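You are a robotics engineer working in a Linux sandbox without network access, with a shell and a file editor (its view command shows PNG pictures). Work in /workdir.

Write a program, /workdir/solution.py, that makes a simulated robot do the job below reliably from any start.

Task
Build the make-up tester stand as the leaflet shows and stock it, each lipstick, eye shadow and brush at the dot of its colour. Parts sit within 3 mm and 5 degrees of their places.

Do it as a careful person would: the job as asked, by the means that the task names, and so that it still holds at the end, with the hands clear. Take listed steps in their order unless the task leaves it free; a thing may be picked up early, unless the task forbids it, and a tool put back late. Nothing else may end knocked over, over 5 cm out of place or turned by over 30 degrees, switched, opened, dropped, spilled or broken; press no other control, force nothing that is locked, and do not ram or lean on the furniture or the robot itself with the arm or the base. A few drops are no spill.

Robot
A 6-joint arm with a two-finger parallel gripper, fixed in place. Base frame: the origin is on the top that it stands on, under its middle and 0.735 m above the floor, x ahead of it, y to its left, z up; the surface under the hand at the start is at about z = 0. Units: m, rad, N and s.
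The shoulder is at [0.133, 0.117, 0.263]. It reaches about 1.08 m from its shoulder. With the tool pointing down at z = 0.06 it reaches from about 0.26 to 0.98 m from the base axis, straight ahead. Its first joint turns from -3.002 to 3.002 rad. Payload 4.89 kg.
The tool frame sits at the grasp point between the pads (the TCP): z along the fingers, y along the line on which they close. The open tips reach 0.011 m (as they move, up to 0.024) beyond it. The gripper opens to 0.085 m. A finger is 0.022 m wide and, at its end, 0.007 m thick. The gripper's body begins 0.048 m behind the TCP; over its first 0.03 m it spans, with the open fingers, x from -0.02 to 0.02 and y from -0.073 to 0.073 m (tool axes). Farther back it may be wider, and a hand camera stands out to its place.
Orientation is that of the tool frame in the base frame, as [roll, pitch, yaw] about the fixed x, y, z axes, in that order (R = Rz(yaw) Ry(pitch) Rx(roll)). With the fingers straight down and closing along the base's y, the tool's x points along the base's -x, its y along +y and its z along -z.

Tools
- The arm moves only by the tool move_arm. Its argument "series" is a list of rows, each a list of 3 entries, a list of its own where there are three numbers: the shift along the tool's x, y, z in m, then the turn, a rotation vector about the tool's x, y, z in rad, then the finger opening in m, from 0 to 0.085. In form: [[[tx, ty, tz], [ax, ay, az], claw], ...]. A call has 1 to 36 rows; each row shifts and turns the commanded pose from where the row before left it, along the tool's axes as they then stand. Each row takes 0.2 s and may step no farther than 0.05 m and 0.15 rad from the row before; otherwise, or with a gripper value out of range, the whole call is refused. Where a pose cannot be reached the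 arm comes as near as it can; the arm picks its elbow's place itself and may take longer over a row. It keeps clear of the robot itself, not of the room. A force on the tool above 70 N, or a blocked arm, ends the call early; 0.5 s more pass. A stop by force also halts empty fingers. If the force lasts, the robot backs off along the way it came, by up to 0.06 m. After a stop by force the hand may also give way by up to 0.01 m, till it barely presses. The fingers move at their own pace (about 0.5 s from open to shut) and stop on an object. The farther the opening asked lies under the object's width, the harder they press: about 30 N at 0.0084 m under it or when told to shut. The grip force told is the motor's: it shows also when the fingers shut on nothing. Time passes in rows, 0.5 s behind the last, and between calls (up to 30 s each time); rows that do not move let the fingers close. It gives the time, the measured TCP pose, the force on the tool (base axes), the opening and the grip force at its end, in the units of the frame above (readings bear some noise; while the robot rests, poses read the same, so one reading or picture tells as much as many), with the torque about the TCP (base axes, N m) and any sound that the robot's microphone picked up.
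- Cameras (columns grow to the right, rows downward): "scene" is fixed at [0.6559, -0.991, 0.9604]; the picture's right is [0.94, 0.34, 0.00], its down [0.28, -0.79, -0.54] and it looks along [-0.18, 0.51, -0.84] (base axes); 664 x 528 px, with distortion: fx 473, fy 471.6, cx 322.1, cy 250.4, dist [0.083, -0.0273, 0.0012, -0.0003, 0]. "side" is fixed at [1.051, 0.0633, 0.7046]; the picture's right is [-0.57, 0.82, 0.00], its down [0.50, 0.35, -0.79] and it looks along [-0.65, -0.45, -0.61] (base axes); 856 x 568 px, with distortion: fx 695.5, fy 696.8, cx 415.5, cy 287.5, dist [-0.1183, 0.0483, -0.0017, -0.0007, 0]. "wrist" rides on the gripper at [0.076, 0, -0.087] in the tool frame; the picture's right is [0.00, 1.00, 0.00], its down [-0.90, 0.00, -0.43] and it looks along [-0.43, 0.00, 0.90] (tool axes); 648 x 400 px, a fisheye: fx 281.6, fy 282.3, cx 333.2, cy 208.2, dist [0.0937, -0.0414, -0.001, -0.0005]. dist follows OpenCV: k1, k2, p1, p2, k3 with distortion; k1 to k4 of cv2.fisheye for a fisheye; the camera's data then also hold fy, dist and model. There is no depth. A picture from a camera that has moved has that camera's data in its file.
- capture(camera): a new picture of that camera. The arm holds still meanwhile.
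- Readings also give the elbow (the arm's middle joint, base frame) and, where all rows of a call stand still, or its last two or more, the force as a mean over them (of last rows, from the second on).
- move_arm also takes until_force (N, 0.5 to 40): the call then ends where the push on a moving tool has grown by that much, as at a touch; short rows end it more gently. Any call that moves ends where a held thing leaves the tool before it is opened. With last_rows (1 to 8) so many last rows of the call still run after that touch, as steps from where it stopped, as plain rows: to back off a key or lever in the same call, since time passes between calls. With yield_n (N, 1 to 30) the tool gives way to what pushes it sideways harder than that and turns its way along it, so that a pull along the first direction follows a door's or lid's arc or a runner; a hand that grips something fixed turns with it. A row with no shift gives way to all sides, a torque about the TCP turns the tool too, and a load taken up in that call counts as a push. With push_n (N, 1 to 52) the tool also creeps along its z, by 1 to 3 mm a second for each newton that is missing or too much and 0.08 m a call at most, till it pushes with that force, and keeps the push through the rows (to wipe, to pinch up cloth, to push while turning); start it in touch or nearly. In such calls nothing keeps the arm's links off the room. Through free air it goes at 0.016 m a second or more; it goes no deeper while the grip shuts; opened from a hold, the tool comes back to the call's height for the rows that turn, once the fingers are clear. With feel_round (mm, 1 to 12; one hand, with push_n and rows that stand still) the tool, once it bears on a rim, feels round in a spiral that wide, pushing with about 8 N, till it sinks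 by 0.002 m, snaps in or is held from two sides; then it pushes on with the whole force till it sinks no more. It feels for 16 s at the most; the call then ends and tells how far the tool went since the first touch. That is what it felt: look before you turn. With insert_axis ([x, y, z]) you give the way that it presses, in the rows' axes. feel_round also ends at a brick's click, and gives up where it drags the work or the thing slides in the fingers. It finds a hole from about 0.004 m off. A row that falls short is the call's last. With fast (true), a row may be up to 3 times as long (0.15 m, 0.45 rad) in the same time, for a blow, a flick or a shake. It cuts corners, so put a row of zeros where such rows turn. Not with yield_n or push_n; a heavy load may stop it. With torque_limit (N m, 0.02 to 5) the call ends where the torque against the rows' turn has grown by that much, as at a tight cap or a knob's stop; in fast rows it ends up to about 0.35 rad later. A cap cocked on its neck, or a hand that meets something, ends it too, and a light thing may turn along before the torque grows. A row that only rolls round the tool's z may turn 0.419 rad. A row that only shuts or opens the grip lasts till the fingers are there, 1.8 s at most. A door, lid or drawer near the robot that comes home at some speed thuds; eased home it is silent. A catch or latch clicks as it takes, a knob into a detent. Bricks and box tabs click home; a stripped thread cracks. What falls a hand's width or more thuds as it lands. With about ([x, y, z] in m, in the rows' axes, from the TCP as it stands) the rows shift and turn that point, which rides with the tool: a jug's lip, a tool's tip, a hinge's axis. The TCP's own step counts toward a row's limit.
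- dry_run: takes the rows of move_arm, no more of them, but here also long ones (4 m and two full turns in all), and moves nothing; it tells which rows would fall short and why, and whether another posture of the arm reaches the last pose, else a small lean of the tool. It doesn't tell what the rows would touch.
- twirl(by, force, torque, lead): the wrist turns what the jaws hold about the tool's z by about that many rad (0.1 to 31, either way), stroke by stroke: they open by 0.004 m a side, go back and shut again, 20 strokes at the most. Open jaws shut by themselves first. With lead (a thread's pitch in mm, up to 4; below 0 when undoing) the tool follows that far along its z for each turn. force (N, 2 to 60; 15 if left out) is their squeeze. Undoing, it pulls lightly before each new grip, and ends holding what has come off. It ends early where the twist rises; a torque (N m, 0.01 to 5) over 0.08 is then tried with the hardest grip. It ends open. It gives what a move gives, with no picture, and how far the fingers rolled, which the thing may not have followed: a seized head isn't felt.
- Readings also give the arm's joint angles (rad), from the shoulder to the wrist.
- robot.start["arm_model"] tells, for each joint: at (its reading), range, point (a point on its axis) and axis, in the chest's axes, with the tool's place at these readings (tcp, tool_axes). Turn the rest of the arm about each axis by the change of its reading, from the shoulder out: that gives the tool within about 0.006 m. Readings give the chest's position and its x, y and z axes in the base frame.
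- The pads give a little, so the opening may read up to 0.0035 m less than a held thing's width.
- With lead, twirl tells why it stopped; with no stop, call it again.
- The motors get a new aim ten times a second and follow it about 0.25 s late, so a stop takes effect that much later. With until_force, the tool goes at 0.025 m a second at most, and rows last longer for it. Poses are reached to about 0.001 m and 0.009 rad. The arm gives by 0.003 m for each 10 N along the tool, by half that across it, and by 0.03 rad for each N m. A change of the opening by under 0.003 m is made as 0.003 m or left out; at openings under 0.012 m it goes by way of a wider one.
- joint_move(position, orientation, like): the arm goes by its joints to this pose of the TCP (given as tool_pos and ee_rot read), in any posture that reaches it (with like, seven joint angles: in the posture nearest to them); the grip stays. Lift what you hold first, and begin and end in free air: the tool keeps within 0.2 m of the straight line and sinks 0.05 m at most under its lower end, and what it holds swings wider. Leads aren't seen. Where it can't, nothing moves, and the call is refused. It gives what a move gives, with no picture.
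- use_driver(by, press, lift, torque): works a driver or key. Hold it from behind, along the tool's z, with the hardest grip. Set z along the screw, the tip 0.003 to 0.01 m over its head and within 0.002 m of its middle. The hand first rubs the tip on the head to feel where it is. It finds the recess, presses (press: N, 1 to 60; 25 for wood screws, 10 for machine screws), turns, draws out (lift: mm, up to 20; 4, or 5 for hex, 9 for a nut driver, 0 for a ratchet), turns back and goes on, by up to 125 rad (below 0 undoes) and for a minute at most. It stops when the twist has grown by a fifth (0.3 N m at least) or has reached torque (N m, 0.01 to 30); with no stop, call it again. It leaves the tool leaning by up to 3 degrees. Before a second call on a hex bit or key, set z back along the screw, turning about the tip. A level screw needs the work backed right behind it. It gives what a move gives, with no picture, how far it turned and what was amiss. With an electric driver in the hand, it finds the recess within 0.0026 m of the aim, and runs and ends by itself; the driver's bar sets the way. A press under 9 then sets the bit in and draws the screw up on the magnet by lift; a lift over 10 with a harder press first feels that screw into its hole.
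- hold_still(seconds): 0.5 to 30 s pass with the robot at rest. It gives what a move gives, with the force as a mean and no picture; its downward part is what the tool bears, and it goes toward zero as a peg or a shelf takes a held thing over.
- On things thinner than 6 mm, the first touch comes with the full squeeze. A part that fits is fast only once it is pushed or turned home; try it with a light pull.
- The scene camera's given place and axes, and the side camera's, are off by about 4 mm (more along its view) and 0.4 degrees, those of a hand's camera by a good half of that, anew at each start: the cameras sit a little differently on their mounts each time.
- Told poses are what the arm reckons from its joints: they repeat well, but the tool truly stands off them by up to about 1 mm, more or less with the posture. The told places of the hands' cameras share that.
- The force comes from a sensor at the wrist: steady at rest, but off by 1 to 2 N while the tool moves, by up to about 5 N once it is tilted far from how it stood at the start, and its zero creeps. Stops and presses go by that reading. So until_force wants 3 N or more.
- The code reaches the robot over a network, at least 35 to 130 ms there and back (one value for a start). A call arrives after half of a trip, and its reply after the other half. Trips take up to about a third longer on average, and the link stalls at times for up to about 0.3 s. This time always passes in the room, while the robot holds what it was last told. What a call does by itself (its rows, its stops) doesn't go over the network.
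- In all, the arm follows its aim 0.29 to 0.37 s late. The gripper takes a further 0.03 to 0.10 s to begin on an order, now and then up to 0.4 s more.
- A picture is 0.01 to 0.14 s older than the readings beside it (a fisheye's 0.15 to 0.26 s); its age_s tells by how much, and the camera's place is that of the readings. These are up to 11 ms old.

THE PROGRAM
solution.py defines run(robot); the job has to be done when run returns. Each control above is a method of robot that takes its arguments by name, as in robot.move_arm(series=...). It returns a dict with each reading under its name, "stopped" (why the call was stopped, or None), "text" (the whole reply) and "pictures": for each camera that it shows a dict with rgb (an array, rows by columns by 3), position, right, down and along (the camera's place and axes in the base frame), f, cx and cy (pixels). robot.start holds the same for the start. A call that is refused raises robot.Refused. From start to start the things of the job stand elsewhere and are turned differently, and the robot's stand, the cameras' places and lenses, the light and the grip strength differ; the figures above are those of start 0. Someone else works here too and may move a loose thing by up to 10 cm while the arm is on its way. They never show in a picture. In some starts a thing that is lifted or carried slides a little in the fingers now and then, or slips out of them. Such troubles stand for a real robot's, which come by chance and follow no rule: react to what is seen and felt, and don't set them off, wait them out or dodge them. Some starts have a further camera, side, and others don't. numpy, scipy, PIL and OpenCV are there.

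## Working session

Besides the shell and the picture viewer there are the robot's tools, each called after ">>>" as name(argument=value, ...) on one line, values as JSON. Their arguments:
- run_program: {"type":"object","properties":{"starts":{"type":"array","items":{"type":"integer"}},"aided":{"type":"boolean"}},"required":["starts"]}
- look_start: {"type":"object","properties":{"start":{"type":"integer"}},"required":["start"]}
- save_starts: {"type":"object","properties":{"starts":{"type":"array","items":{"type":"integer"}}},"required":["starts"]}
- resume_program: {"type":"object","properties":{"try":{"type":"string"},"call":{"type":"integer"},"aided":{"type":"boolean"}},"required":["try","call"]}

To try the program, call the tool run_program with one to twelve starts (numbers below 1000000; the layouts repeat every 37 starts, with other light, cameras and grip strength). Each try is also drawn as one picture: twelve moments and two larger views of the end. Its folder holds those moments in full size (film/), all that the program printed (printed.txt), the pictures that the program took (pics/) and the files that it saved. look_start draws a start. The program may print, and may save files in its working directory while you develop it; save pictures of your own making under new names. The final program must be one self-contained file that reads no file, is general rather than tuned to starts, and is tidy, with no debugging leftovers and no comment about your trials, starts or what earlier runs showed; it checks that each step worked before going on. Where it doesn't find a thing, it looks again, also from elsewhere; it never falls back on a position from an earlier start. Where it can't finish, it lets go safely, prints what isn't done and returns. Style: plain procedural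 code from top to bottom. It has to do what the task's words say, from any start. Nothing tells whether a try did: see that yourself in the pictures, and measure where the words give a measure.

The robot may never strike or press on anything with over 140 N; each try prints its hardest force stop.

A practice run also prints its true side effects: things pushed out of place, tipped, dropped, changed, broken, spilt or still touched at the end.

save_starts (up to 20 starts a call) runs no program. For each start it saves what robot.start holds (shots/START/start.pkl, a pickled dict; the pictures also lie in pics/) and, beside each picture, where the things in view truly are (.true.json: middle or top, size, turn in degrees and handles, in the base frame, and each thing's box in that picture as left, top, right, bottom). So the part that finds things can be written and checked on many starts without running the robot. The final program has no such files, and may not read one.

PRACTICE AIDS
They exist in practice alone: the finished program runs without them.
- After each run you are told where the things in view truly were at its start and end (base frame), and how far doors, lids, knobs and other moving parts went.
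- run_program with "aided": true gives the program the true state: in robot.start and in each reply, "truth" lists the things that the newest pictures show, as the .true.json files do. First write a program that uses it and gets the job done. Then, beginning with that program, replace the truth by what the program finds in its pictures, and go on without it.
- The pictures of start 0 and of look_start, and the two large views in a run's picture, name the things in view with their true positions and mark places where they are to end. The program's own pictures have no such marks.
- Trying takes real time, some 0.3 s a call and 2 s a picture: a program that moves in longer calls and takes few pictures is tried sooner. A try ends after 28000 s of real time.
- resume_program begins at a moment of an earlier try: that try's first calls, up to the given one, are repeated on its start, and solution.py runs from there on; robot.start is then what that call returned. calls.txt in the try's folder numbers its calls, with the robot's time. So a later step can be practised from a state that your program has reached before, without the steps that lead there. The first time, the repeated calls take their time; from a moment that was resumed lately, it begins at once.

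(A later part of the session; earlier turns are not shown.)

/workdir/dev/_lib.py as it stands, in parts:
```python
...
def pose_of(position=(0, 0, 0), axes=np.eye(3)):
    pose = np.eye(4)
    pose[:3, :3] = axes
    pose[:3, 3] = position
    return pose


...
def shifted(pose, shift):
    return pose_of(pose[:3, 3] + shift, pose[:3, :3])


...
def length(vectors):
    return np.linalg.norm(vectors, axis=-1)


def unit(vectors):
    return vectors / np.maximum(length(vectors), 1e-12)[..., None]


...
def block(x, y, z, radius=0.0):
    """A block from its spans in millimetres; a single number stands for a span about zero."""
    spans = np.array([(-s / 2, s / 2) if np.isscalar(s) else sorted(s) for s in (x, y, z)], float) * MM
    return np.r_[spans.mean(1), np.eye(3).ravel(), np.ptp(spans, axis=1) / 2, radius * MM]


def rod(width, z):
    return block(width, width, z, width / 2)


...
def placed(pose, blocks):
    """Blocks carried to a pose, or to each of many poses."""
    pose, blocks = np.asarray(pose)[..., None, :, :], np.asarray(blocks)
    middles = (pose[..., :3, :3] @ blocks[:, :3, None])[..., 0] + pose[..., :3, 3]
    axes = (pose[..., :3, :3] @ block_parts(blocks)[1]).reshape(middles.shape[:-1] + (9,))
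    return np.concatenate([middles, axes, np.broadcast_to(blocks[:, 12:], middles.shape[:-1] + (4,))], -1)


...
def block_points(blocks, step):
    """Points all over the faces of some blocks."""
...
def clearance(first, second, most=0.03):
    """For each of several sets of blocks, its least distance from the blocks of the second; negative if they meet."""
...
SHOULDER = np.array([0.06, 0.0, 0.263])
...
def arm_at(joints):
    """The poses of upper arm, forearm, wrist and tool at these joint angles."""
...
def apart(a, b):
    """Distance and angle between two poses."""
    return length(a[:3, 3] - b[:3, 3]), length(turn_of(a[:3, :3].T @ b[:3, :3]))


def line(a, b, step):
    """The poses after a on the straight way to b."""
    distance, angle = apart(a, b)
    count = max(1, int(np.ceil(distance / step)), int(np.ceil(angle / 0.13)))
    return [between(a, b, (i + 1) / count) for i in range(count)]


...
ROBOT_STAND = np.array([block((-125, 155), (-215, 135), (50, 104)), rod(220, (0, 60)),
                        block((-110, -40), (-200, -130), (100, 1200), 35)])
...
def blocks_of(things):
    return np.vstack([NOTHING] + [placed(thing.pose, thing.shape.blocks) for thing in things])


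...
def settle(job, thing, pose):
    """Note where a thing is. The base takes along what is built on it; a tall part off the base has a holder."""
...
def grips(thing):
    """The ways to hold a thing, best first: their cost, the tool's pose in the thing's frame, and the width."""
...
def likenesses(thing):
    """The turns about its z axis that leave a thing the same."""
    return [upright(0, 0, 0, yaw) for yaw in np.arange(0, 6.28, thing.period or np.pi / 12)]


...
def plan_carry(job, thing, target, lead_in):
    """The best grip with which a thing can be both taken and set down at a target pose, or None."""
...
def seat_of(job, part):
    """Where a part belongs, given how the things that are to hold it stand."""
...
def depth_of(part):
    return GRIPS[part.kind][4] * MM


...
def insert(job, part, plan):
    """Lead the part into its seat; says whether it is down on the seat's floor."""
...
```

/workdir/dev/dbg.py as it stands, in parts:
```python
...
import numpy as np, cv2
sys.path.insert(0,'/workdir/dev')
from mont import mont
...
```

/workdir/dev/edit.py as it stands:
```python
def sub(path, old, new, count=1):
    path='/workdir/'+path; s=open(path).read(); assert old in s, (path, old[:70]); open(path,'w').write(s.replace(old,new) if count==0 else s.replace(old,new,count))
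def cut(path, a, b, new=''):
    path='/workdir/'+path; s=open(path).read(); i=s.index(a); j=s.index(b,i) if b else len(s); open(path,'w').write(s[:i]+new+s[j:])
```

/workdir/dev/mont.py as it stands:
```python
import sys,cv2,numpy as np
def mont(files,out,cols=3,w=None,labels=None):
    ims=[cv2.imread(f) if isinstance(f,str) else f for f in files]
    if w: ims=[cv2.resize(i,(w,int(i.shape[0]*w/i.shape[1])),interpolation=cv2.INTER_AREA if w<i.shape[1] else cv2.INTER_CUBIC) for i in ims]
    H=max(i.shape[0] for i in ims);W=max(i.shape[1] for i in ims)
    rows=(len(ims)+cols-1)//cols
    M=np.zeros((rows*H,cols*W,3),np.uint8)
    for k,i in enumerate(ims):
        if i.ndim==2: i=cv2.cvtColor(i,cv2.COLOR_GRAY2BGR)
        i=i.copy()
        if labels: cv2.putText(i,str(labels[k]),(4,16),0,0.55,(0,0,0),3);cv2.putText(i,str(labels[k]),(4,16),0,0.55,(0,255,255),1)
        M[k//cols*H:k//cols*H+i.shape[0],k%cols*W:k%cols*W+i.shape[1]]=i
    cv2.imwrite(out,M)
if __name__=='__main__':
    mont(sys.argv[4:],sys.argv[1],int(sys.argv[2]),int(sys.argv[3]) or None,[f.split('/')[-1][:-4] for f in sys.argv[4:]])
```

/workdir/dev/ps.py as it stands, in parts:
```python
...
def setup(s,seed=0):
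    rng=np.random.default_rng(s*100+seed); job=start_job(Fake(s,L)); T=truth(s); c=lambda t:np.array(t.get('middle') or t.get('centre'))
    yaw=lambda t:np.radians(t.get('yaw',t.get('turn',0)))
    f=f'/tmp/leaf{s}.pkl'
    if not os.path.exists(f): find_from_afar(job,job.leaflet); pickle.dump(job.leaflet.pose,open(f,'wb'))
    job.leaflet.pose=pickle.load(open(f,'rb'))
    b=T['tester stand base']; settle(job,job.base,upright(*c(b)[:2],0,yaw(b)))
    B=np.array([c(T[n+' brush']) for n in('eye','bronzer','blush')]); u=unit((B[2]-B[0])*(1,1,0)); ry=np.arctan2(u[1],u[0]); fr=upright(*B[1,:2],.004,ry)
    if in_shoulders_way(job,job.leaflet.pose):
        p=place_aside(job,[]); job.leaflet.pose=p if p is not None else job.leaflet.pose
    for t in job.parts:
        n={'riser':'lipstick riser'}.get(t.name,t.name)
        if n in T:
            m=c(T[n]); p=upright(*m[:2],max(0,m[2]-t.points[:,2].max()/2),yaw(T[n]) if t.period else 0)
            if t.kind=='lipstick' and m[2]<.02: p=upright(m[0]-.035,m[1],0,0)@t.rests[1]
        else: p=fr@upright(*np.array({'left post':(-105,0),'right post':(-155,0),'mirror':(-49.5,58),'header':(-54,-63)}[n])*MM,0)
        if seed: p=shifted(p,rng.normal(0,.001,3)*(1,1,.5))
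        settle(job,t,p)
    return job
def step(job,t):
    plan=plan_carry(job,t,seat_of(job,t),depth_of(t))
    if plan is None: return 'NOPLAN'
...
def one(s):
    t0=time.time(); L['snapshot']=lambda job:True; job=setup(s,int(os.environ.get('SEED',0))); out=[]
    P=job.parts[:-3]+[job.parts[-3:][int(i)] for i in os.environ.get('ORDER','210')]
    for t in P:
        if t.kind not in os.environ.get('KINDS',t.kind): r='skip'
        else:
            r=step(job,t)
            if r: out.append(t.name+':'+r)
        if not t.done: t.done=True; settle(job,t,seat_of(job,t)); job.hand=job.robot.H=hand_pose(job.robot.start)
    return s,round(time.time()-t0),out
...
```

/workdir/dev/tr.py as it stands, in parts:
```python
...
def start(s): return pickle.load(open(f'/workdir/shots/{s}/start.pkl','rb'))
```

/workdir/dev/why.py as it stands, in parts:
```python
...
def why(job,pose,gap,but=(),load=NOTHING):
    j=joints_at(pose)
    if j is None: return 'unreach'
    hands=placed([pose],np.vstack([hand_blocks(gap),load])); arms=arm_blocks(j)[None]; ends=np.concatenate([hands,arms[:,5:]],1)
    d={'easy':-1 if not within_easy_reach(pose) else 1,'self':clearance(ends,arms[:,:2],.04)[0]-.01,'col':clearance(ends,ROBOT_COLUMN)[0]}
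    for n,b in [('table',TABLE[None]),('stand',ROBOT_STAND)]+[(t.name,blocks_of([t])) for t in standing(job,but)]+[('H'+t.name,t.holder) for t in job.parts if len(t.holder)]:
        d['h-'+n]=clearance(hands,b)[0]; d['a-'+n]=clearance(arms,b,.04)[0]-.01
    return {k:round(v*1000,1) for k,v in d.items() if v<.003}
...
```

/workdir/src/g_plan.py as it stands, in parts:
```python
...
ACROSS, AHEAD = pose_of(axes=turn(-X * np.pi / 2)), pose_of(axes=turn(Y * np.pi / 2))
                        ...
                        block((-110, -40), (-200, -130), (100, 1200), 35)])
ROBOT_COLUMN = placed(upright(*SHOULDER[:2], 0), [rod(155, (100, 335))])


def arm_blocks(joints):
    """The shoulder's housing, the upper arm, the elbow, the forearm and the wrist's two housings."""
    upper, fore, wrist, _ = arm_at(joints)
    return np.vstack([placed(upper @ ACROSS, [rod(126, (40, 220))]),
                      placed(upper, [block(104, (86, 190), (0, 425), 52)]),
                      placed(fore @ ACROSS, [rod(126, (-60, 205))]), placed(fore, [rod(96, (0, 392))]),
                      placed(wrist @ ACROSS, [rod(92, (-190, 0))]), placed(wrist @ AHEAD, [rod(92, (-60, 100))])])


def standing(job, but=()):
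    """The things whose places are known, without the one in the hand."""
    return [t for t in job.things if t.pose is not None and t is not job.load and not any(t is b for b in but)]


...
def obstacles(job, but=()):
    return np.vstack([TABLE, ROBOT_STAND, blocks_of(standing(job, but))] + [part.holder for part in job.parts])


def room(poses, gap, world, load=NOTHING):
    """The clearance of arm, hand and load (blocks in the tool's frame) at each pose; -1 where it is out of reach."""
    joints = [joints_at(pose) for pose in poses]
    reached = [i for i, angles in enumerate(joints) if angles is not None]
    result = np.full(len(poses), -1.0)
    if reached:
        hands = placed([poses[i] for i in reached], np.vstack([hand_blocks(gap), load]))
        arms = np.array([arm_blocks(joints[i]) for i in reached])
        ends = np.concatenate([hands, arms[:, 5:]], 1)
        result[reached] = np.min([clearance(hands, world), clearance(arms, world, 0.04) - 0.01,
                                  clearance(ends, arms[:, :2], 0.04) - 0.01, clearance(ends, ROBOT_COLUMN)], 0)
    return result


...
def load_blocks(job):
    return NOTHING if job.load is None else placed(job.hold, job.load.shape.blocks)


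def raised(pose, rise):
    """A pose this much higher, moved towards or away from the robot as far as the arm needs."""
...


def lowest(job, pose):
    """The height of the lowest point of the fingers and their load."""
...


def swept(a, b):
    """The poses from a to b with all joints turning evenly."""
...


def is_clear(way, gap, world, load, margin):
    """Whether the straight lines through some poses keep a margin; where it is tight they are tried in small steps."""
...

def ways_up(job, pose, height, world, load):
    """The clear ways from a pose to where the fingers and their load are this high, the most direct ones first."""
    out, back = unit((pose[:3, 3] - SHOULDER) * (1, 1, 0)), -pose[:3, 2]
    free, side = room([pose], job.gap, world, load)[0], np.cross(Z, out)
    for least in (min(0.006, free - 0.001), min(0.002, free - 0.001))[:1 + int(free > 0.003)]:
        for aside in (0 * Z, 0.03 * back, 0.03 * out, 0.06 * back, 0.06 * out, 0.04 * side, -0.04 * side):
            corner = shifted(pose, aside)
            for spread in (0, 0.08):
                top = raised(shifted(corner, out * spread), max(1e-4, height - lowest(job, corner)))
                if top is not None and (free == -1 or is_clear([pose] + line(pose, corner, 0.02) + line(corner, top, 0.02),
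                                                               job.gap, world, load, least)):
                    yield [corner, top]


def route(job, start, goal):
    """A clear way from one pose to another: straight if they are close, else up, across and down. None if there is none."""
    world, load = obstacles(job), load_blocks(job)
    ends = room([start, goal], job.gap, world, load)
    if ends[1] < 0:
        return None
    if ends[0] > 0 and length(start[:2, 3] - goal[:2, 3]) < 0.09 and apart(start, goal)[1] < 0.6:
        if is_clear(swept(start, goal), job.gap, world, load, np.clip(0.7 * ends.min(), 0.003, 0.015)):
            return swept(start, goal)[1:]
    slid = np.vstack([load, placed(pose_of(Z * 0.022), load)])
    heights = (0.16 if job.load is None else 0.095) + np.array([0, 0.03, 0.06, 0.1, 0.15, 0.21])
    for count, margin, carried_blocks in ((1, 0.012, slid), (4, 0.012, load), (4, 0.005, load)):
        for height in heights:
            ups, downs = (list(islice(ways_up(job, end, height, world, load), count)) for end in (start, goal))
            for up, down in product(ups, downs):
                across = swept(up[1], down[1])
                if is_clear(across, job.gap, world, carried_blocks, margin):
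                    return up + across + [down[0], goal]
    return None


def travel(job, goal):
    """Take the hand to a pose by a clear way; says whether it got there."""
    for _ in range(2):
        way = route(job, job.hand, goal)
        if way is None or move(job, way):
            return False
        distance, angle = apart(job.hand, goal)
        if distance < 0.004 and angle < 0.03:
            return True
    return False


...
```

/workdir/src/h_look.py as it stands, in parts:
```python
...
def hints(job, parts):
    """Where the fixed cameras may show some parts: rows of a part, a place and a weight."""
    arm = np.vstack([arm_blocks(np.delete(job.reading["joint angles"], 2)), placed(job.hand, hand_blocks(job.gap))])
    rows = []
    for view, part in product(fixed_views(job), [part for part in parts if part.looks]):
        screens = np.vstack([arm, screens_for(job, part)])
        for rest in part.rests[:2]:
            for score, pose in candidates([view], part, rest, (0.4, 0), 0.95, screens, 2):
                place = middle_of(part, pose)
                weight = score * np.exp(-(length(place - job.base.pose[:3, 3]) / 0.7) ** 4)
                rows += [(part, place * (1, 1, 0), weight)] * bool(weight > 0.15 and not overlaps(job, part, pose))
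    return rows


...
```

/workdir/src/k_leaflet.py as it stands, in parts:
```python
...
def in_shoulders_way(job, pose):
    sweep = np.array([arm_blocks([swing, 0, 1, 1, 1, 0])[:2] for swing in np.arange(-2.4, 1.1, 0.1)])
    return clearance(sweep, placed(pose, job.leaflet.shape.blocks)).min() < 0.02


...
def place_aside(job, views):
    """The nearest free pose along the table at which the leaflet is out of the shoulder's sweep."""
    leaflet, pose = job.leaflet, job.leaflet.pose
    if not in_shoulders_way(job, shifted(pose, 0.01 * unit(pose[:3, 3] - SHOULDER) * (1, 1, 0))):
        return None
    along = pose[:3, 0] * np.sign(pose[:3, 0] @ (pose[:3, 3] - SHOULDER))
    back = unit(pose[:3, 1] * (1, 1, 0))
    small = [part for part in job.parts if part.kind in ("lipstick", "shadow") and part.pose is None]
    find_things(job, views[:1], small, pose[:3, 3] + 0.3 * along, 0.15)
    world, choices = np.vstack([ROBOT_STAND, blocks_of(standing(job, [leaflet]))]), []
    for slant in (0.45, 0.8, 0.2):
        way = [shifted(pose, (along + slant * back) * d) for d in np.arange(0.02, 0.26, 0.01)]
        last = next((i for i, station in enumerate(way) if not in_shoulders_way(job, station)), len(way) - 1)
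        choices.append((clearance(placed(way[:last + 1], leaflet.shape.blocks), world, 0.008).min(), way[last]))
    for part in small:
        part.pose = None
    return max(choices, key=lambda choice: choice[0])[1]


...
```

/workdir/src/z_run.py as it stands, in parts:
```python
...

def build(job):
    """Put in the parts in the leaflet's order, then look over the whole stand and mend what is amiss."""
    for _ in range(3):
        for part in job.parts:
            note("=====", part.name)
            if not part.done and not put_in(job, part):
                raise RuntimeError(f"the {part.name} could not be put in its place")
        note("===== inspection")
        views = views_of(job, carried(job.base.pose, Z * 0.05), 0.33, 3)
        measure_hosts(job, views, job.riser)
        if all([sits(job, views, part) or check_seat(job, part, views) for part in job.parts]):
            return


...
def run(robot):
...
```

View /workdir/v/a.png

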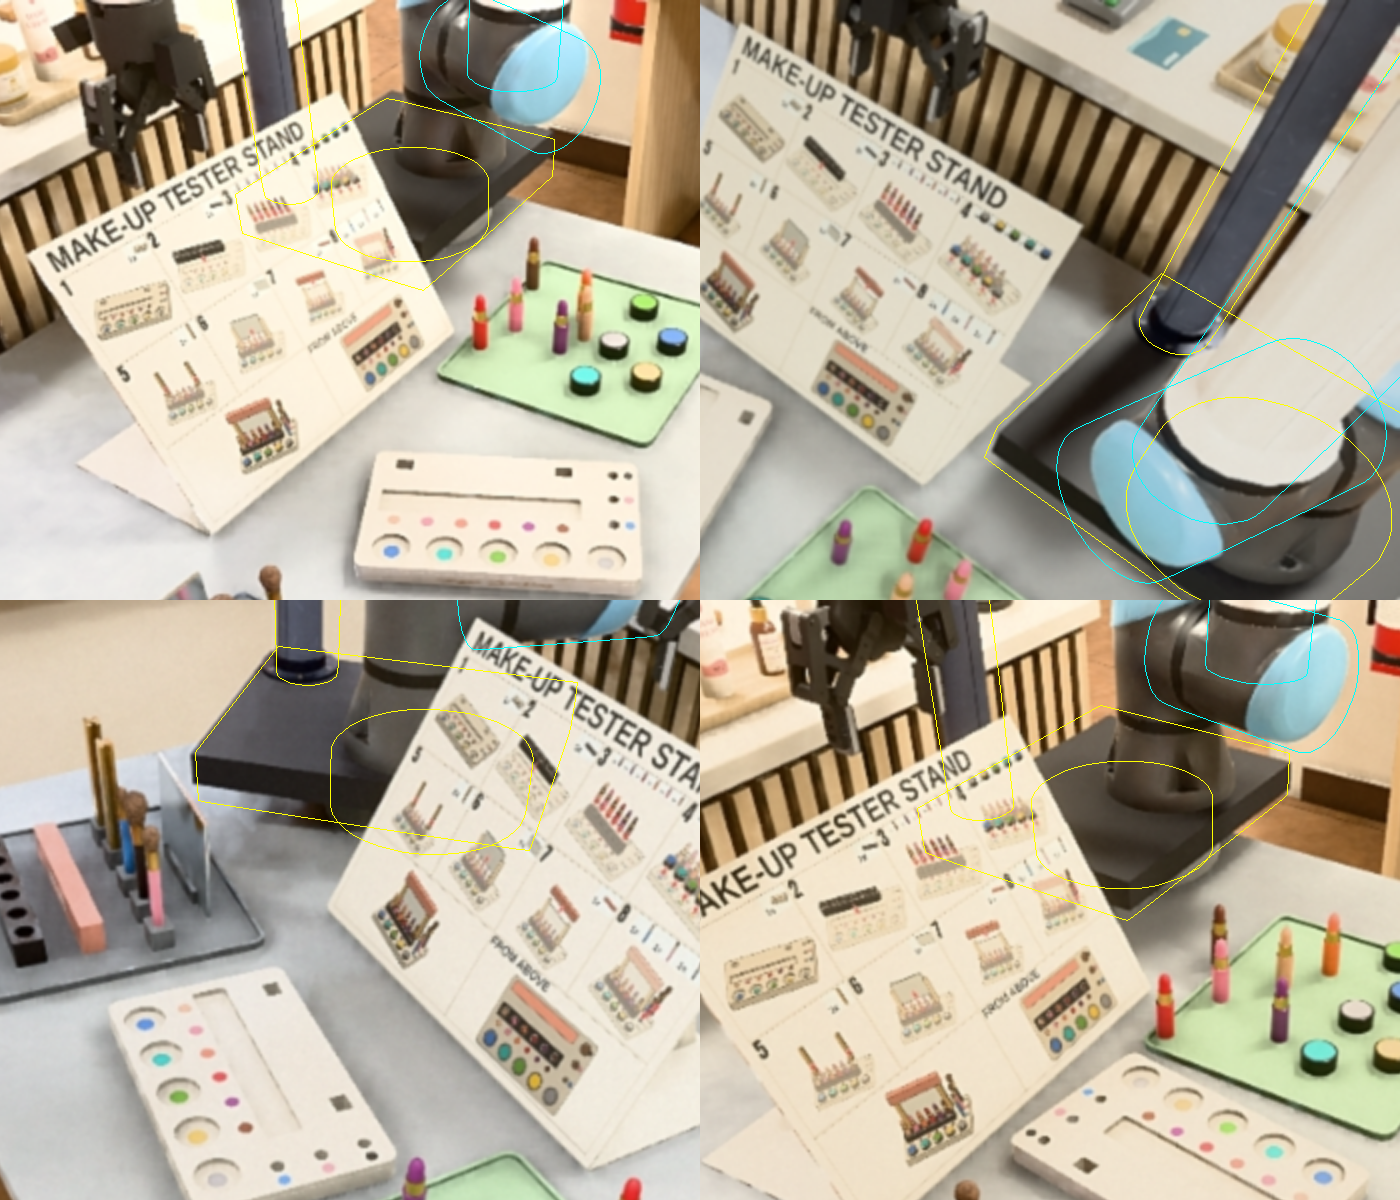

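```bash
cd /workdir; python3 - <<'E'
import sys; sys.path.insert(0,'dev')
from edit import *
cut('src/g_plan.py','def ways_up','def travel','''def ways_up(job, pose, height, world, load):
    """The clear ways from a pose to where the fingers and their load are this high, the most direct ones first."""
    out, back = unit((pose[:3, 3] - SHOULDER) * (1, 1, 0)), -pose[:3, 2]
    free, side = room([pose], job.gap, world, load)[0], np.cross(Z, out)
    asides = [0 * Z, 0.03 * back, 0.03 * out, 0.06 * back, 0.06 * out] + [d * side for d in (0.04, -0.04, 0.15, -0.15)]
    for least, aside, spread in product(sorted({min(m, free - 0.001) for m in (0.006, 0.002)})[::-1], asides, (0, 0.08)):
        corner = shifted(pose, aside)
        top = raised(shifted(corner, out * spread), max(1e-4, height - lowest(job, corner)))
        if top is not None and room([top], job.gap, world, load)[0] > 0.005:
            way = [pose] + line(pose, corner, 0.02) + line(corner, top, 0.02)
            if free == -1 or is_clear(way, job.gap, world, load, least):
                yield [corner, top]


def route(job, start, goal):
    """A clear way between two poses: straight if they are close, else up, across and down. None if there is none."""
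    world, load = obstacles(job), load_blocks(job)
    ends = room([start, goal], job.gap, world, load)
    if ends[1] < 0:
        return None
    if ends[0] > 0 and length(start[:2, 3] - goal[:2, 3]) < 0.09 and apart(start, goal)[1] < 0.6:
        if is_clear(swept(start, goal), job.gap, world, load, np.clip(0.7 * ends.min(), 0.003, 0.015)):
            return swept(start, goal)[1:]
    slid = np.vstack([load, placed(pose_of(Z * 0.022), load)])
    heights = (0.16 if job.load is None else 0.095) + np.array([0, 0.03, 0.06, 0.1, 0.15, 0.21])
    for (count, margin, carried_blocks), height in product(((1, 0.012, slid), (4, 0.012, load), (4, 0.005, load)), heights):
        ups, downs = (list(islice(ways_up(job, end, height, world, load), count)) for end in (start, goal))
        for up, down in product(ups, downs):
            across = swept(up[1], down[1])
            if is_clear(across, job.gap, world, carried_blocks, margin):
                return up + across + [down[0], goal]
    return None


''')
sub('src/z_run.py','def build(job):','''def order_cost(job, parts):
    """How awkward the grips are if some parts are put in in this order."""
    poses, total = [part.pose for part in parts], 0
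    for part in [part for part in parts if part.pose is not None]:
        plan = plan_carry(job, part, seat_of(job, part), depth_of(part))
        total += 100 if plan is None else plan.cost ** 2
        part.pose = seat_of(job, part)
    for part, pose in zip(parts, poses):
        part.pose = pose
    return total


def best_order(job, parts):
    """The order of the parts of one step in which they are least in each other's way."""
    orders = list(permutations(parts)) if len(parts) <= 3 else [parts, parts[::-1]]
    return min(orders, key=lambda order: order_cost(job, order)) if len(parts) > 1 else parts


def build(job):''')
sub('dev/ps.py','''    P=job.parts[:-3]+[job.parts[-3:][int(i)] for i in os.environ.get('ORDER','210')]
    for t in P:''','''    def P():
        for k in dict.fromkeys(t.kind for t in job.parts):
            g=[t for t in job.parts if t.kind==k]
            yield from best_order(job,g) if k in os.environ.get('KINDS',k) else g
    for t in P():''')
E
cd dev; time OMP_NUM_THREADS=1 timeout 570 python3 ps.py 16 22 24 25 26 27 28 29 30 31 32 33 34 35 36
```

```text
16 66s blush brush:3.5 bronzer brush:2.5
22 50s blush brush:3.5
24 50s brown lipstick:NOPLAN
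26 36s blush brush:2.6
31 42s bronzer brush:2.0
real	5m5.676s
user	10m0.093s
sys	0m0.388s
```

```bash
cd /workdir/dev; cat > /tmp/h4.py <<'E'
import sys; sys.path.insert(0,'/workdir/dev')
from ps import *
job=setup(int(sys.argv[1])); t=[x for x in job.parts if x.name==sys.argv[2]][0]; print(t.pose.round(3))
for o in job.parts[:job.parts.index(t)]: o.done=True; settle(job,o,seat_of(job,o))
seen=set()
for cost,tool,w in grips(t):
    tilt=round(np.degrees(np.arctan2(tool[0,2],-tool[2,2])))
    if tilt in seen or not 0<=tilt<=90: continue
    seen.add(tilt)
    for nm,p in(('take',t.pose),('put',seat_of(job,t))):
        r=[why(job,p@l@tool,w+.006,[t]) for l in likenesses(t)]; r=[x for x in r if x!='unreach']; print(tilt,nm,len(r),sorted(r,key=lambda d:-min(d.values(),default=9))[:2])
E
OMP_NUM_THREADS=1 python3 /tmp/h4.py 24 "brown lipstick" | sed 's/np.float64//g'
```

```text
[[1.    0.    0.    0.58 ]
 [0.    1.    0.    0.391]
 [0.    0.    1.    0.   ]
 [0.    0.    0.    1.   ]]
0 take 23 [{'h-leaflet': (-17.1)}, {'h-leaflet': (-17.3)}]
0 put 23 [{}, {}]
15 take 23 [{'h-leaflet': (-15.8)}, {'h-leaflet': (-16.1)}]
15 put 23 [{'h-riser': (1.9)}, {'h-riser': (1.9)}]
30 take 23 [{'h-leaflet': (-15.4)}, {'h-leaflet': (-16.2)}]
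30 put 23 [{'h-riser': (0.1), 'h-purple lipstick': (0.2)}, {'h-riser': (0.1), 'h-purple lipstick': (0.4)}]
45 take 22 [{'h-leaflet': (-11.1)}, {'h-leaflet': (-14.5)}]
45 put 22 [{'h-riser': (-0.8), 'h-purple lipstick': (1.8)}, {'h-riser': (-0.8), 'h-purple lipstick': (0.1)}]
60 take 22 [{'h-table': (-7.2), 'h-leaflet': (-4.8)}, {'h-table': (-7.2), 'h-leaflet': (-12.8)}]
60 put 18 [{'h-riser': (-0.7)}, {'h-riser': (-0.7), 'h-purple lipstick': (0.6)}]
75 take 18 [{'h-table': (-40.9), 'h-leaflet': (-18.5)}, {'h-table': (-40.9), 'h-leaflet': (-11.6), 'a-leaflet': (-5.3)}]
75 put 14 [{'h-table': (-10.9), 'h-riser': (0.3)}, {'h-table': (-10.9), 'h-base': (0.8), 'h-riser': (0.3), 'h-purple lipstick': (1.5)}]
90 take 3 [{'h-table': (-70.0), 'a-table': (-138.0), 'h-leaflet': (-23.4), 'a-leaflet': (-117.3)}, {'h-table': (-70.0), 'a-table': (-138.0), 'h-leaflet': (-23.1), 'a-leaflet': (-114.4)}]
90 put 0 []
```

```bash
cd /workdir/dev; cat > /tmp/h5.py <<'E'
import sys; sys.path.insert(0,'/workdir/dev')
from ps import *
ims=[]
for s in map(int,sys.argv[1:]):
    job=setup(s); im=np.full((450,450,3),255,np.uint8); px=lambda P:np.int32(np.c_[(P[:,0]+.3)*375,(0.75-P[:,1])*375])
    def d(B,c):
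        for b in B: cv2.polylines(im,[cv2.convexHull(px(block_points([b],.01)))],True,c,1)
    d(ROBOT_STAND,(0,0,0)); d(blocks_of(job.parts+[job.base]),(0,0,255)); d(blocks_of([job.leaflet]),(0,160,0)); d(placed(pickle.load(open(f'/tmp/leaf{s}.pkl','rb')),job.leaflet.shape.blocks),(255,0,0))
    small=[t for t in job.parts if t.kind in('lipstick','shadow')]
    print(s,round(clearance(blocks_of([job.leaflet])[None],blocks_of(small),.2)[0]*1000),end='; '); ims.append(im)
mont(ims[:8],'/workdir/v/a.png',4,labels=sys.argv[1:])
E
OMP_NUM_THREADS=1 python3 /tmp/h5.py 24 3 6 9 10 17 5 13 11 15 18 19 20 21 27 28 29 30 33 34 36
```

```text
24 -14; 3 71; 6 124; 9 101; 10 67; 17 112; 5 27; 13 55; 11 55; 15 51; 18 85; 19 74; 20 104; 21 83; 27 26; 28 119; 29 63; 30 103; 33 77; 34 138; 36 131; 
```

View /workdir/v/a.png

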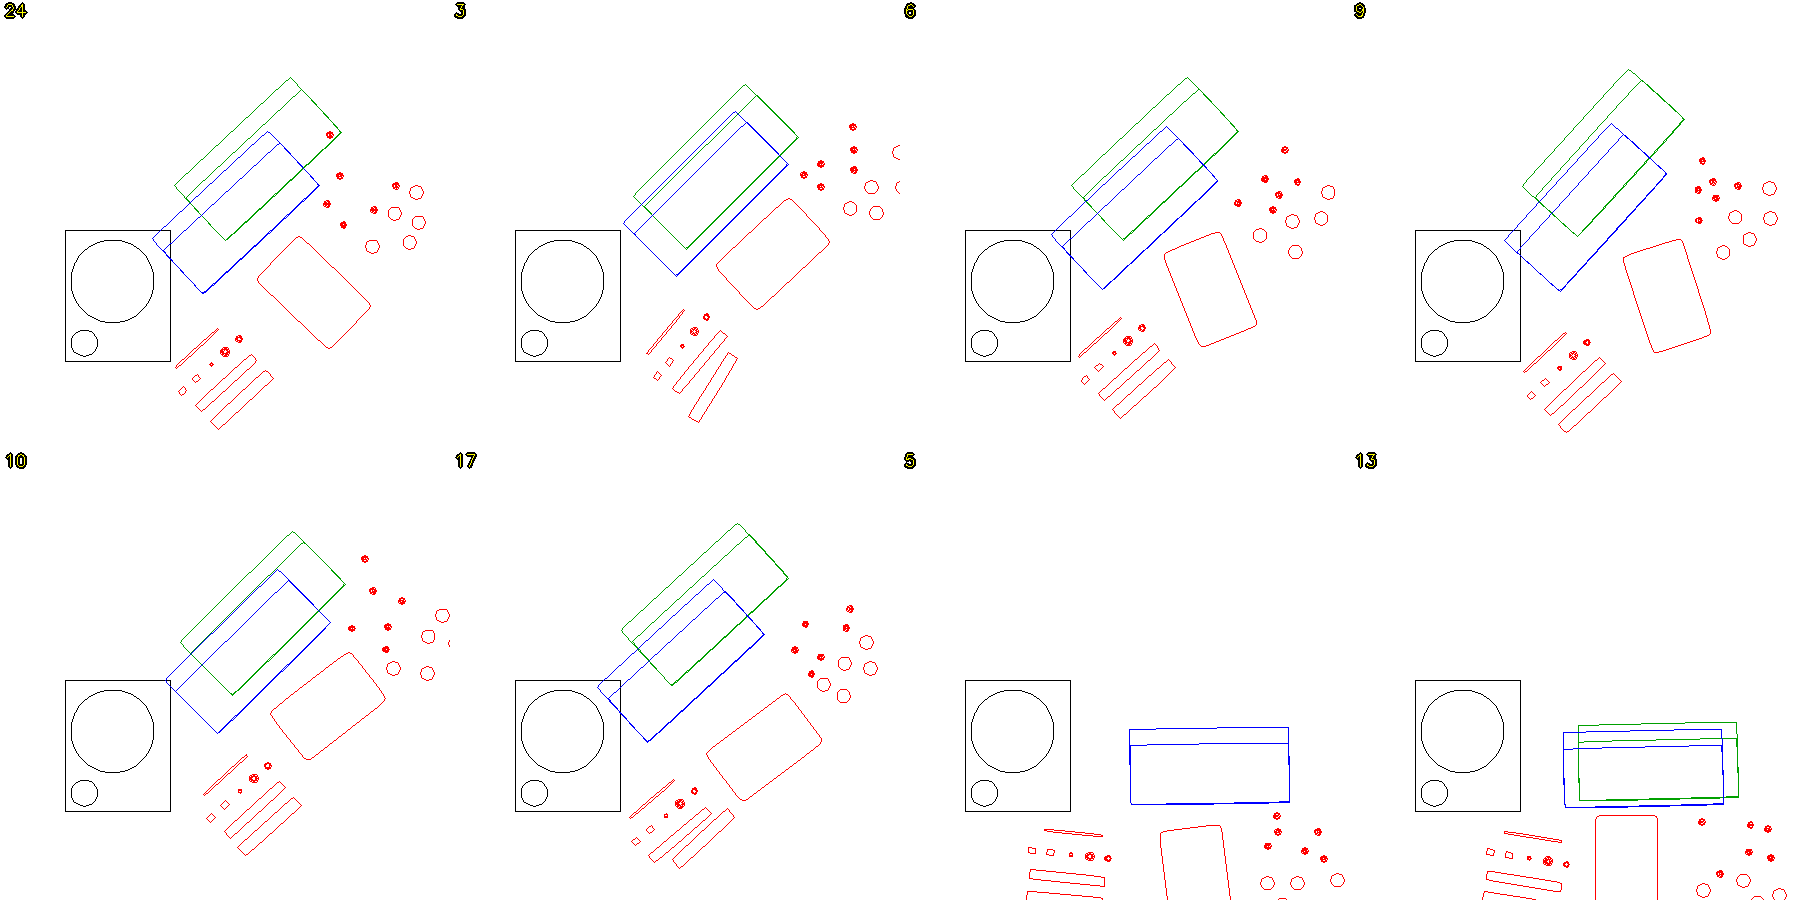

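```bash
cd /workdir; python3 dev/mont.py v/a.png 2 700 shots/24/pics/000_scene.png shots/24/pics/000_side.png 2>/dev/null || python3 dev/mont.py v/a.png 1 800 shots/24/pics/000_scene.png; grep -n "leaflet\|carried" runs/008_start24/notes.txt | head; ls shots/24/pics
```

```text
1:   0.0 sight leaflet [0.3376, 0.1743, 0.0862] 0.8669 0.4885 0.5551 0.7228 260.216
2:   0.0 sight leaflet [0.3374, 0.1676, 0.0808] 0.8734 0.3252 0.2821 0.3589 129.2168
3:   0.0 sight leaflet [0.3428, 0.2102, 0.0806] 0.8613 0.272 0.2093 0.2257 81.2578
4:   0.0 sight leaflet [0.3448, 0.1344, 0.0816] 0.8707 0.2063 0.1388 0.2831 101.9079
9:   8.8 sight leaflet [0.3274, 0.159, 0.0797] 0.8717 0.286 0.1019 0.3936 210.1595
10:   8.8 sight leaflet [0.1936, 0.1158, 0.0817] 0.8657 0.2109 0.1008 0.2586 101.1134
11:   8.8 sight leaflet [0.1808, 0.1364, 0.0814] 0.866 0.2087 0.13 0.0 0
12:   8.8 sight leaflet [0.3376, 0.1743, 0.0862] 0.8669 0.4885 0.5551 0.7228 260.216
13:   8.8 sight leaflet [0.3374, 0.1676, 0.0808] 0.8734 0.3252 0.2821 0.3589 129.2168
14:   8.8 sight leaflet [0.3428, 0.2102, 0.0806] 0.8613 0.272 0.2093 0.2257 81.2578
000_scene.json
000_scene.png
000_scene.true.json
000_side.json
000_side.png
000_side.true.json
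000_wrist.json
000_wrist.png
000_wrist.true.json
```

View /workdir/v/a.png

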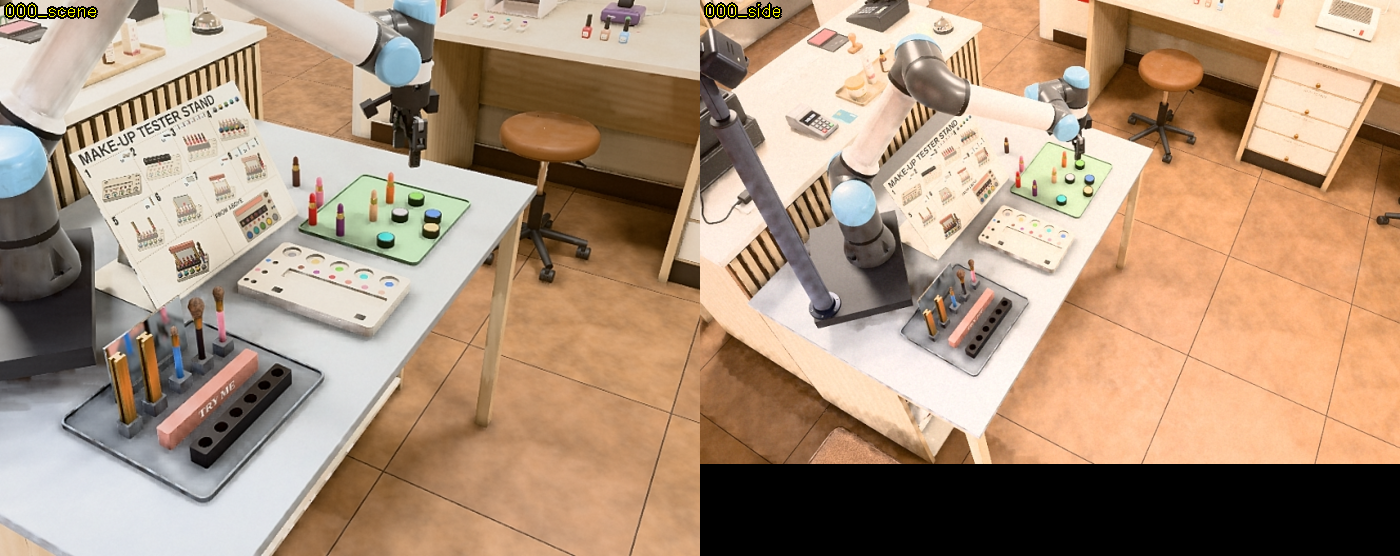

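```bash
cd /workdir; python3 - <<'E'
import sys; sys.path.insert(0,'dev')
from edit import *
sub('src/k_leaflet.py','''    for slant in (0.45, 0.8, 0.2):''','''    for slant in (0.45, 0.8, 1.2, 0.2):''')
sub('src/k_leaflet.py','''        choices.append((clearance(placed(way[:last + 1], leaflet.shape.blocks), world, 0.008).min(), way[last]))''',
'''        free = clearance(placed(way[:last + 1], leaflet.shape.blocks), world, 0.025)
        choices.append((4 * min(free.min(), 0.008) + free[-1], way[last]))''')
sub('dev/ps.py','''    if in_shoulders_way(job,job.leaflet.pose):
        p=place_aside(job,[]); job.leaflet.pose=p if p is not None else job.leaflet.pose
''','')
sub('dev/ps.py','''        settle(job,t,p)
    return job''','''        settle(job,t,p)
    if in_shoulders_way(job,job.leaflet.pose):
        p=place_aside(job,[]); job.leaflet.pose=p if p is not None else job.leaflet.pose
    return job''')
sub('src/z_run.py','''    orders = list(permutations(parts)) if len(parts) <= 3 else [parts, parts[::-1]]
    return min(orders, key=lambda order: order_cost(job, order)) if len(parts) > 1 else parts''','''    return min(permutations(parts), key=lambda order: order_cost(job, order)) if 1 < len(parts) < 4 else parts''')
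E
cd dev; OMP_NUM_THREADS=1 python3 /tmp/h5.py 24 3 6 9 10 17 5 13 11 15 18 19 20 21 27 28 29 30 33 34 36; echo; python3 - <<'E'
import sys; sys.path.insert(0,'/workdir/dev')
from ps import *
import cProfile,pstats
cProfile.run('print(one(24))','/tmp/prof'); pstats.Stats('/tmp/prof').sort_stats('cumtime').print_stats(18)
E
```

```text
24 55; 3 71; 6 124; 9 101; 10 67; 17 112; 5 27; 13 55; 11 55; 15 51; 18 85; 19 74; 20 104; 21 83; 27 26; 28 119; 29 63; 30 103; 33 77; 34 138; 36 131; 
(24, 58, [])
Fri Jan  1 07:23:30 2027    /tmp/prof

         54207771 function calls (54207742 primitive calls) in 58.415 seconds

   Ordered by: cumulative time
   List reduced from 386 to 18 due to restriction <18>

   ncalls  tottime  percall  cumtime  percall filename:lineno(function)
        1    0.000    0.000   58.415   58.415 {built-in method builtins.exec}
        1    0.001    0.001   58.415   58.415 <string>:1(<module>)
        1    0.000    0.000   58.414   58.414 /workdir/dev/ps.py:36(one)
       41    0.019    0.000   50.995    1.244 /workdir/dev/_lib.py:1369(plan_carry)
     2892    0.205    0.000   46.815    0.016 /workdir/dev/_lib.py:914(room)
      655    0.169    0.000   46.146    0.070 /workdir/dev/_lib.py:1338(best_access)
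       20    0.000    0.000   40.167    2.008 /workdir/dev/ps.py:38(P)
      428    0.000    0.000   40.167    0.094 {built-in method builtins.min}
        7    0.000    0.000   40.167    5.738 /workdir/dev/_lib.py:1769(best_order)
        8    0.000    0.000   40.167    5.021 /workdir/dev/_lib.py:1771(<lambda>)
        8    0.000    0.000   40.167    5.021 /workdir/dev/_lib.py:1757(order_cost)
    52610    0.630    0.000   25.971    0.000 /workdir/dev/_lib.py:892(arm_blocks)
   445528    2.833    0.000   19.280    0.000 /workdir/dev/_lib.py:86(block)
       19    0.002    0.000   17.201    0.905 /workdir/dev/ps.py:23(step)
    11480    2.236    0.000   14.660    0.001 /workdir/dev/_lib.py:140(clearance)
   273035    0.133    0.000   11.662    0.000 /workdir/dev/_lib.py:92(rod)
    80443    2.989    0.000    8.029    0.000 /workdir/dev/_lib.py:650(joints_at)
   351320    3.519    0.000    7.990    0.000 /workdir/dev/_lib.py:102(placed)
```

```bash
cd /workdir; python3 - <<'E'
import sys; sys.path.insert(0,'dev')
from edit import *
cut('src/g_plan.py','def arm_blocks','def standing','''ARM_LINKS = [np.vstack([placed(ACROSS, [rod(126, (40, 220))]), block(104, (86, 190), (0, 425), 52)]),
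             np.vstack([placed(ACROSS, [rod(126, (-60, 205))]), rod(96, (0, 392))]),
             np.vstack([placed(ACROSS, [rod(92, (-190, 0))]), placed(AHEAD, [rod(92, (-60, 100))])])]


def arm_blocks(postures):
    """For each row of joint angles: the shoulder's housing, upper arm, elbow, forearm and the wrist's two housings."""
    frames = np.array([arm_at(joints) for joints in postures])
    return np.concatenate([placed(frames[:, i], links) for i, links in enumerate(ARM_LINKS)], 1)


''')
sub('src/g_plan.py','''(100, 335))])


ARM_LINKS''','''(100, 335))])
ARM_LINKS''')
sub('src/g_plan.py','np.array([arm_blocks(joints[i]) for i in reached])','arm_blocks([joints[i] for i in reached])')
sub('src/h_look.py','arm_blocks(np.delete(job.reading["joint angles"], 2))','arm_blocks([np.delete(job.reading["joint angles"], 2)])[0]')
sub('src/k_leaflet.py','''    sweep = np.array([arm_blocks([swing, 0, 1, 1, 1, 0])[:2] for swing in np.arange(-2.4, 1.1, 0.1)])''','''    sweep = arm_blocks([(swing, 0, 1, 1, 1, 0) for swing in np.arange(-2.4, 1.1, 0.1)])[:, :2]''')
sub('dev/why.py','arm_blocks(j)[None]','arm_blocks([j])')
E
grep -H "DROP\|STOPPED" runs/01*/notes.txt | cut -c1-170; python3 - <<'E'
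import glob,re
for f in sorted(glob.glob('/workdir/runs/01*/notes.txt')):
    part=None
    for l in open(f):
        if '=====' in l: part=l.split('=====')[1].strip()
        if 'TRUE-hold' in l:
            v=eval(re.search(r'\[.*?\]',l).group())
            if max(map(abs,v))>3: print(f.split('/')[3],part,l.strip()[:100])
        m=re.search(r'touch 4 (\w+) (\[.*?\])',l)
        if m and abs(eval(m.group(2))[2])>3.5: print(f.split('/')[3],part,l.strip()[:100])
E
```

```text
runs/013_start51/notes.txt:  90.9 STOPPED stopped in row 9: the held thing left the tool; the commanded pose is now the measured one
runs/013_start51/notes.txt:  90.9 DROP riser [0.4581, -0.7331, 0.1042]
010_start0 beige lipstick 139.3 touch 4 True [0.0441, -0.0118, 13.8265] [-0.5, 0.2, -0.5] [-0.02, -0.06, -0.01]
010_start0 beige lipstick 143.6 touch 4 True [0.2869, 0.0687, 13.0071] [-0.2, -0.2, -1.0] [0.03, -0.07, 0.0]
010_start7 brown lipstick 370.8 touch 4 True [-0.0004, -0.0754, 12.6151] [-0.4, 0.1, -0.3] [0.06, 0.15, -0.03]
010_start7 brown lipstick 375.0 touch 4 True [-0.3885, 0.12, 12.5136] [0.4, 0.3, -0.1] [0.03, 0.1, -0.02]
010_start7 right post 690.2 touch 4 True [0.6116, 0.6079, 3.5569] [1.6, -0.4, 2.0] [0.01, 0.13, -0.02]
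011_start0 pink lipstick 186.9 touch 4 True [-0.477, -0.2675, 12.4917] [-0.1, -0.1, -0.6] [0.03, 0.01, 0.02]
011_start0 brown lipstick 340.7 touch 4 True [-0.461, -0.5784, 13.2074] [-0.1, -0.3, 0.6] [0.11, 0.0, 0.02]
011_start0 brown lipstick 345.1 touch 4 True [0.8662, -0.0758, 12.8745] [-0.5, 1.9, 0.1] [0.08, -0.04, 0.07]
011_start0 blue eye shadow 383.2 touch 4 True [-0.0976, -0.5449, 3.7587] [0.0, 0.0, -0.5] [0.02, -0.02, 0.01]
011_start0 mirror 658.3 touch 4 True [-1.2275, 0.5549, -3.9111] [-0.2, -0.6, 0.6] [0.07, -0.04, 0.02]
011_start0 blush brush 794.4 touch 4 True [-0.5018, -0.3082, 16.132] [-1.0, 0.5, -1.9] [-0.14, -0.13, 0.11]
011_start0 bronzer brush 840.9 touch 4 True [-0.3995, -0.4758, 14.793] [-1.3, -0.1, -2.5] [-0.19, -0.18, 0.14]
011_start7 left post 700.6 touch 4 True [0.2078, 0.5031, 17.1621] [1.0, 0.2, 0.1] [-0.02, 0.14, 0.0]
011_start7 mirror 783.7 touch 4 True [-0.1525, 0.499, 103.0928] [1.6, 0.1, 1.2] [-0.04, 0.2, 0.02]
011_start7 mirror 790.9 touch 4 True [-0.2348, -0.5922, 91.197] [1.4, 0.0, 0.8] [-0.04, 0.16, 0.02]
011_start7 mirror 799.4 touch 4 True [0.7811, 0.2213, 75.9866] [1.9, 0.0, 1.0] [-0.03, 0.25, 0.03]
011_start7 mirror 810.3 touch 4 True [-0.3824, 0.0393, 50.9259] [1.4, -1.8, 0.8] [0.01, 0.17, 0.02]
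011_start7 mirror 821.4 touch 4 True [-1.6431, -0.0346, 41.739] [1.3, -1.9, 1.2] [-0.06, 0.15, 0.03]
011_start7 mirror 832.1 touch 4 True [-0.7948, 0.1907, 42.3422] [1.4, -2.2, 0.9] [-0.11, 0.18, 0.02]
011_start7 mirror 844.3 touch 4 True [-0.2281, -0.3176, 21.8334] [1.4, -0.4, 2.8] [-0.05, 0.19, 0.02]
012_start3 blush brush 923.2 touch 4 True [0.544, -0.0722, 11.7922] [0.4, -0.9, 0.0] [0.14, 0.04, 0.0]
012_start8 brown lipstick 338.2 touch 4 True [0.5462, -0.2218, 18.8479] [-0.3, 1.9, -0.6] [-0.04, -0.07, 0.02]
012_start8 brown lipstick 339.6 TRUE-hold [0.1546, -0.5313, -7.0749] {'tilt': 2}
012_start8 brown lipstick 342.2 touch 4 True [0.803, 0.0934, 18.976] [0.5, 2.6, -1.0] [0.05, -0.05, -0.01]
013_start39 pink lipstick 171.4 touch 4 True [-0.5659, 0.2807, 12.9327] [-0.4, 0.4, -1.0] [-0.05, -0.03, -0.02]
013_start39 brown lipstick 316.4 touch 4 True [0.0481, -0.3925, 12.4808] [-0.6, 1.0, -1.1] [-0.13, -0.04, 0.03]
013_start39 right post 621.6 touch 4 True [-0.1359, -0.8646, 17.057] [-0.6, 0.4, 0.2] [-0.06, -0.15, 0.01]
013_start39 right post 625.8 touch 4 True [1.0052, 0.1025, 16.9467] [0.0, 0.7, 0.4] [-0.04, -0.11, 0.03]
013_start39 blush brush 917.7 touch 4 True [-0.5281, -0.0407, 16.6816] [-1.3, 1.4, -1.0] [-0.17, -0.09, 0.14]
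013_start39 bronzer brush 960.0 touch 4 True [0.4867, -0.2352, 19.8507] [-1.3, 1.1, 1.2] [-0.07, -0.22, 0.13]
013_start39 bronzer brush 961.4 TRUE-hold [-2.473, -0.2744, 17.1264] {'tilt': 0}
013_start39 bronzer brush 1015.2 touch 4 True [0.0582, 0.5174, 17.7743] [-1.5, 0.8, 0.0] [-0.09, -0.2, 0.04]
013_start39 bronzer brush 1016.6 TRUE-hold [4.1407, 0.3986, -1.2737] {'tilt': 3}
013_start41 riser 104.6 touch 4 True [-0.56, 0.3691, 5.171] [-0.6, -0.6, -1.6] [0.12, -0.09, -0.04]
013_start41 pink lipstick 178.7 touch 4 True [-0.3961, 0.2624, 13.0009] [-0.1, 0.2, -0.8] [-0.01, 0.02, 0.02]
013_start41 blush brush 741.1 touch 4 True [1.0165, 0.4165, 14.7407] [-0.3, -0.9, -0.6] [0.02, -0.13, 0.02]
013_start42 brown lipstick 334.5 touch 4 True [0.078, -0.4582, 12.3002] [0.2, 0.3, -0.2] [0.02, -0.02, -0.02]
013_start42 brown lipstick 338.8 touch 4 True [-0.0356, 0.0258, 13.3249] [0.2, -1.0, -0.4] [0.14, 0.04, -0.01]
013_start42 left post 555.3 touch 4 True [-0.5688, -0.5449, 15.7866] [-0.1, -0.6, -1.5] [0.06, -0.03, -0.01]
013_start42 left post 559.5 touch 4 True [-0.1976, -0.3861, 15.4908] [-0.5, -1.7, -2.4] [0.16, -0.07, 0.0]
013_start42 blush brush 793.5 touch 4 True [-0.0116, -0.1791, 15.2988] [-1.1, 2.3, -0.8] [-0.28, -0.08, 0.22]
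013_start43 brown lipstick 361.4 touch 4 True [0.2058, -0.3152, 12.5117] [-0.1, 0.1, -0.1] [0.01, 0.01, 0.01]
013_start43 right post 640.8 touch 4 True [-0.5098, -0.3033, 21.8114] [0.3, -0.6, 1.0] [0.06, -0.02, 0.03]
013_start43 right post 644.9 touch 4 True [0.6135, -0.3418, 21.6124] [0.6, -0.7, 0.4] [-0.03, 0.02, 0.02]
013_start43 right post 666.4 touch 4 True [0.005, 0.0389, 20.502] [0.2, -0.9, 0.7] [0.15, 0.01, 0.0]
013_start43 right post 670.5 touch 4 True [-0.5427, 0.0495, 19.9905] [1.0, -0.3, 1.4] [0.06, 0.08, 0.01]
013_start43 right post 692.1 touch 4 True [-0.018, 0.1897, 18.7665] [2.2, 0.0, 0.3] [0.08, -0.16, 0.02]
013_start43 right post 696.2 touch 4 True [-0.807, -0.1306, 18.4682] [2.1, -0.4, 1.4] [0.18, -0.17, 0.02]
013_start43 right post 724.6 touch 4 True [0.1524, 1.1338, 38.4306] [0.6, -0.9, -1.8] [0.12, 0.09, -0.02]
013_start46 grey eye shadow 532.0 touch 4 True [0.0324, -0.3332, 3.9274] [0.8, -0.1, -0.9] [0.0, 0.11, -0.01]
013_start46 right post 608.4 touch 4 True [-0.5162, 0.3723, 18.5554] [0.8, 0.2, -0.7] [0.06, 0.19, 0.0]
013_start46 eye brush 735.8 touch 4 True [0.2758, 1.1745, 11.1249] [-0.1, 0.8, -2.2] [0.09, 0.06, -0.02]
013_start50 beige lipstick 181.3 touch 4 True [0.3552, -0.5288, 13.1016] [0.1, 0.4, -1.3] [-0.07, 0.01, 0.0]
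013_start50 orange lipstick 257.4 touch 4 True [-0.247, 0.1174, 13.3822] [1.2, 2.4, -0.6] [-0.02, -0.14, 0.01]
013_start50 orange lipstick 261.6 touch 4 True [-0.4097, -0.1767, 13.7842] [1.1, 1.1, -1.8] [-0.08, 0.06, 0.0]
013_start51 blush brush 763.0 touch 4 True [0.3117, -0.4659, 15.4576] [-0.1, -1.7, 0.6] [0.21, -0.05, -0.12]
013_start52 pink lipstick 216.2 touch 4 True [0.6449, -0.0288, 12.8051] [-0.8, 0.4, -0.4] [-0.01, -0.11, 0.0]
013_start52 green eye shadow 474.6 touch 4 True [0.2726, -0.1131, 3.9047] [-0.9, 0.0, 0.3] [0.04, -0.12, 0.0]
013_start52 right post 674.4 touch 4 True [0.2244, -0.337, 15.3572] [-1.0, 0.9, 0.1] [-0.04, -0.09, 0.04]
013_start53 eye brush 675.9 touch 4 True [0.1696, 0.3001, 18.4482] [-1.3, -0.4, 0.9] [0.0, -0.15, 0.1]
013_start53 eye brush 679.9 touch 4 True [-0.9469, -0.212, 15.4099] [0.5, 1.3, -0.4] [0.08, -0.21, 0.06]
```

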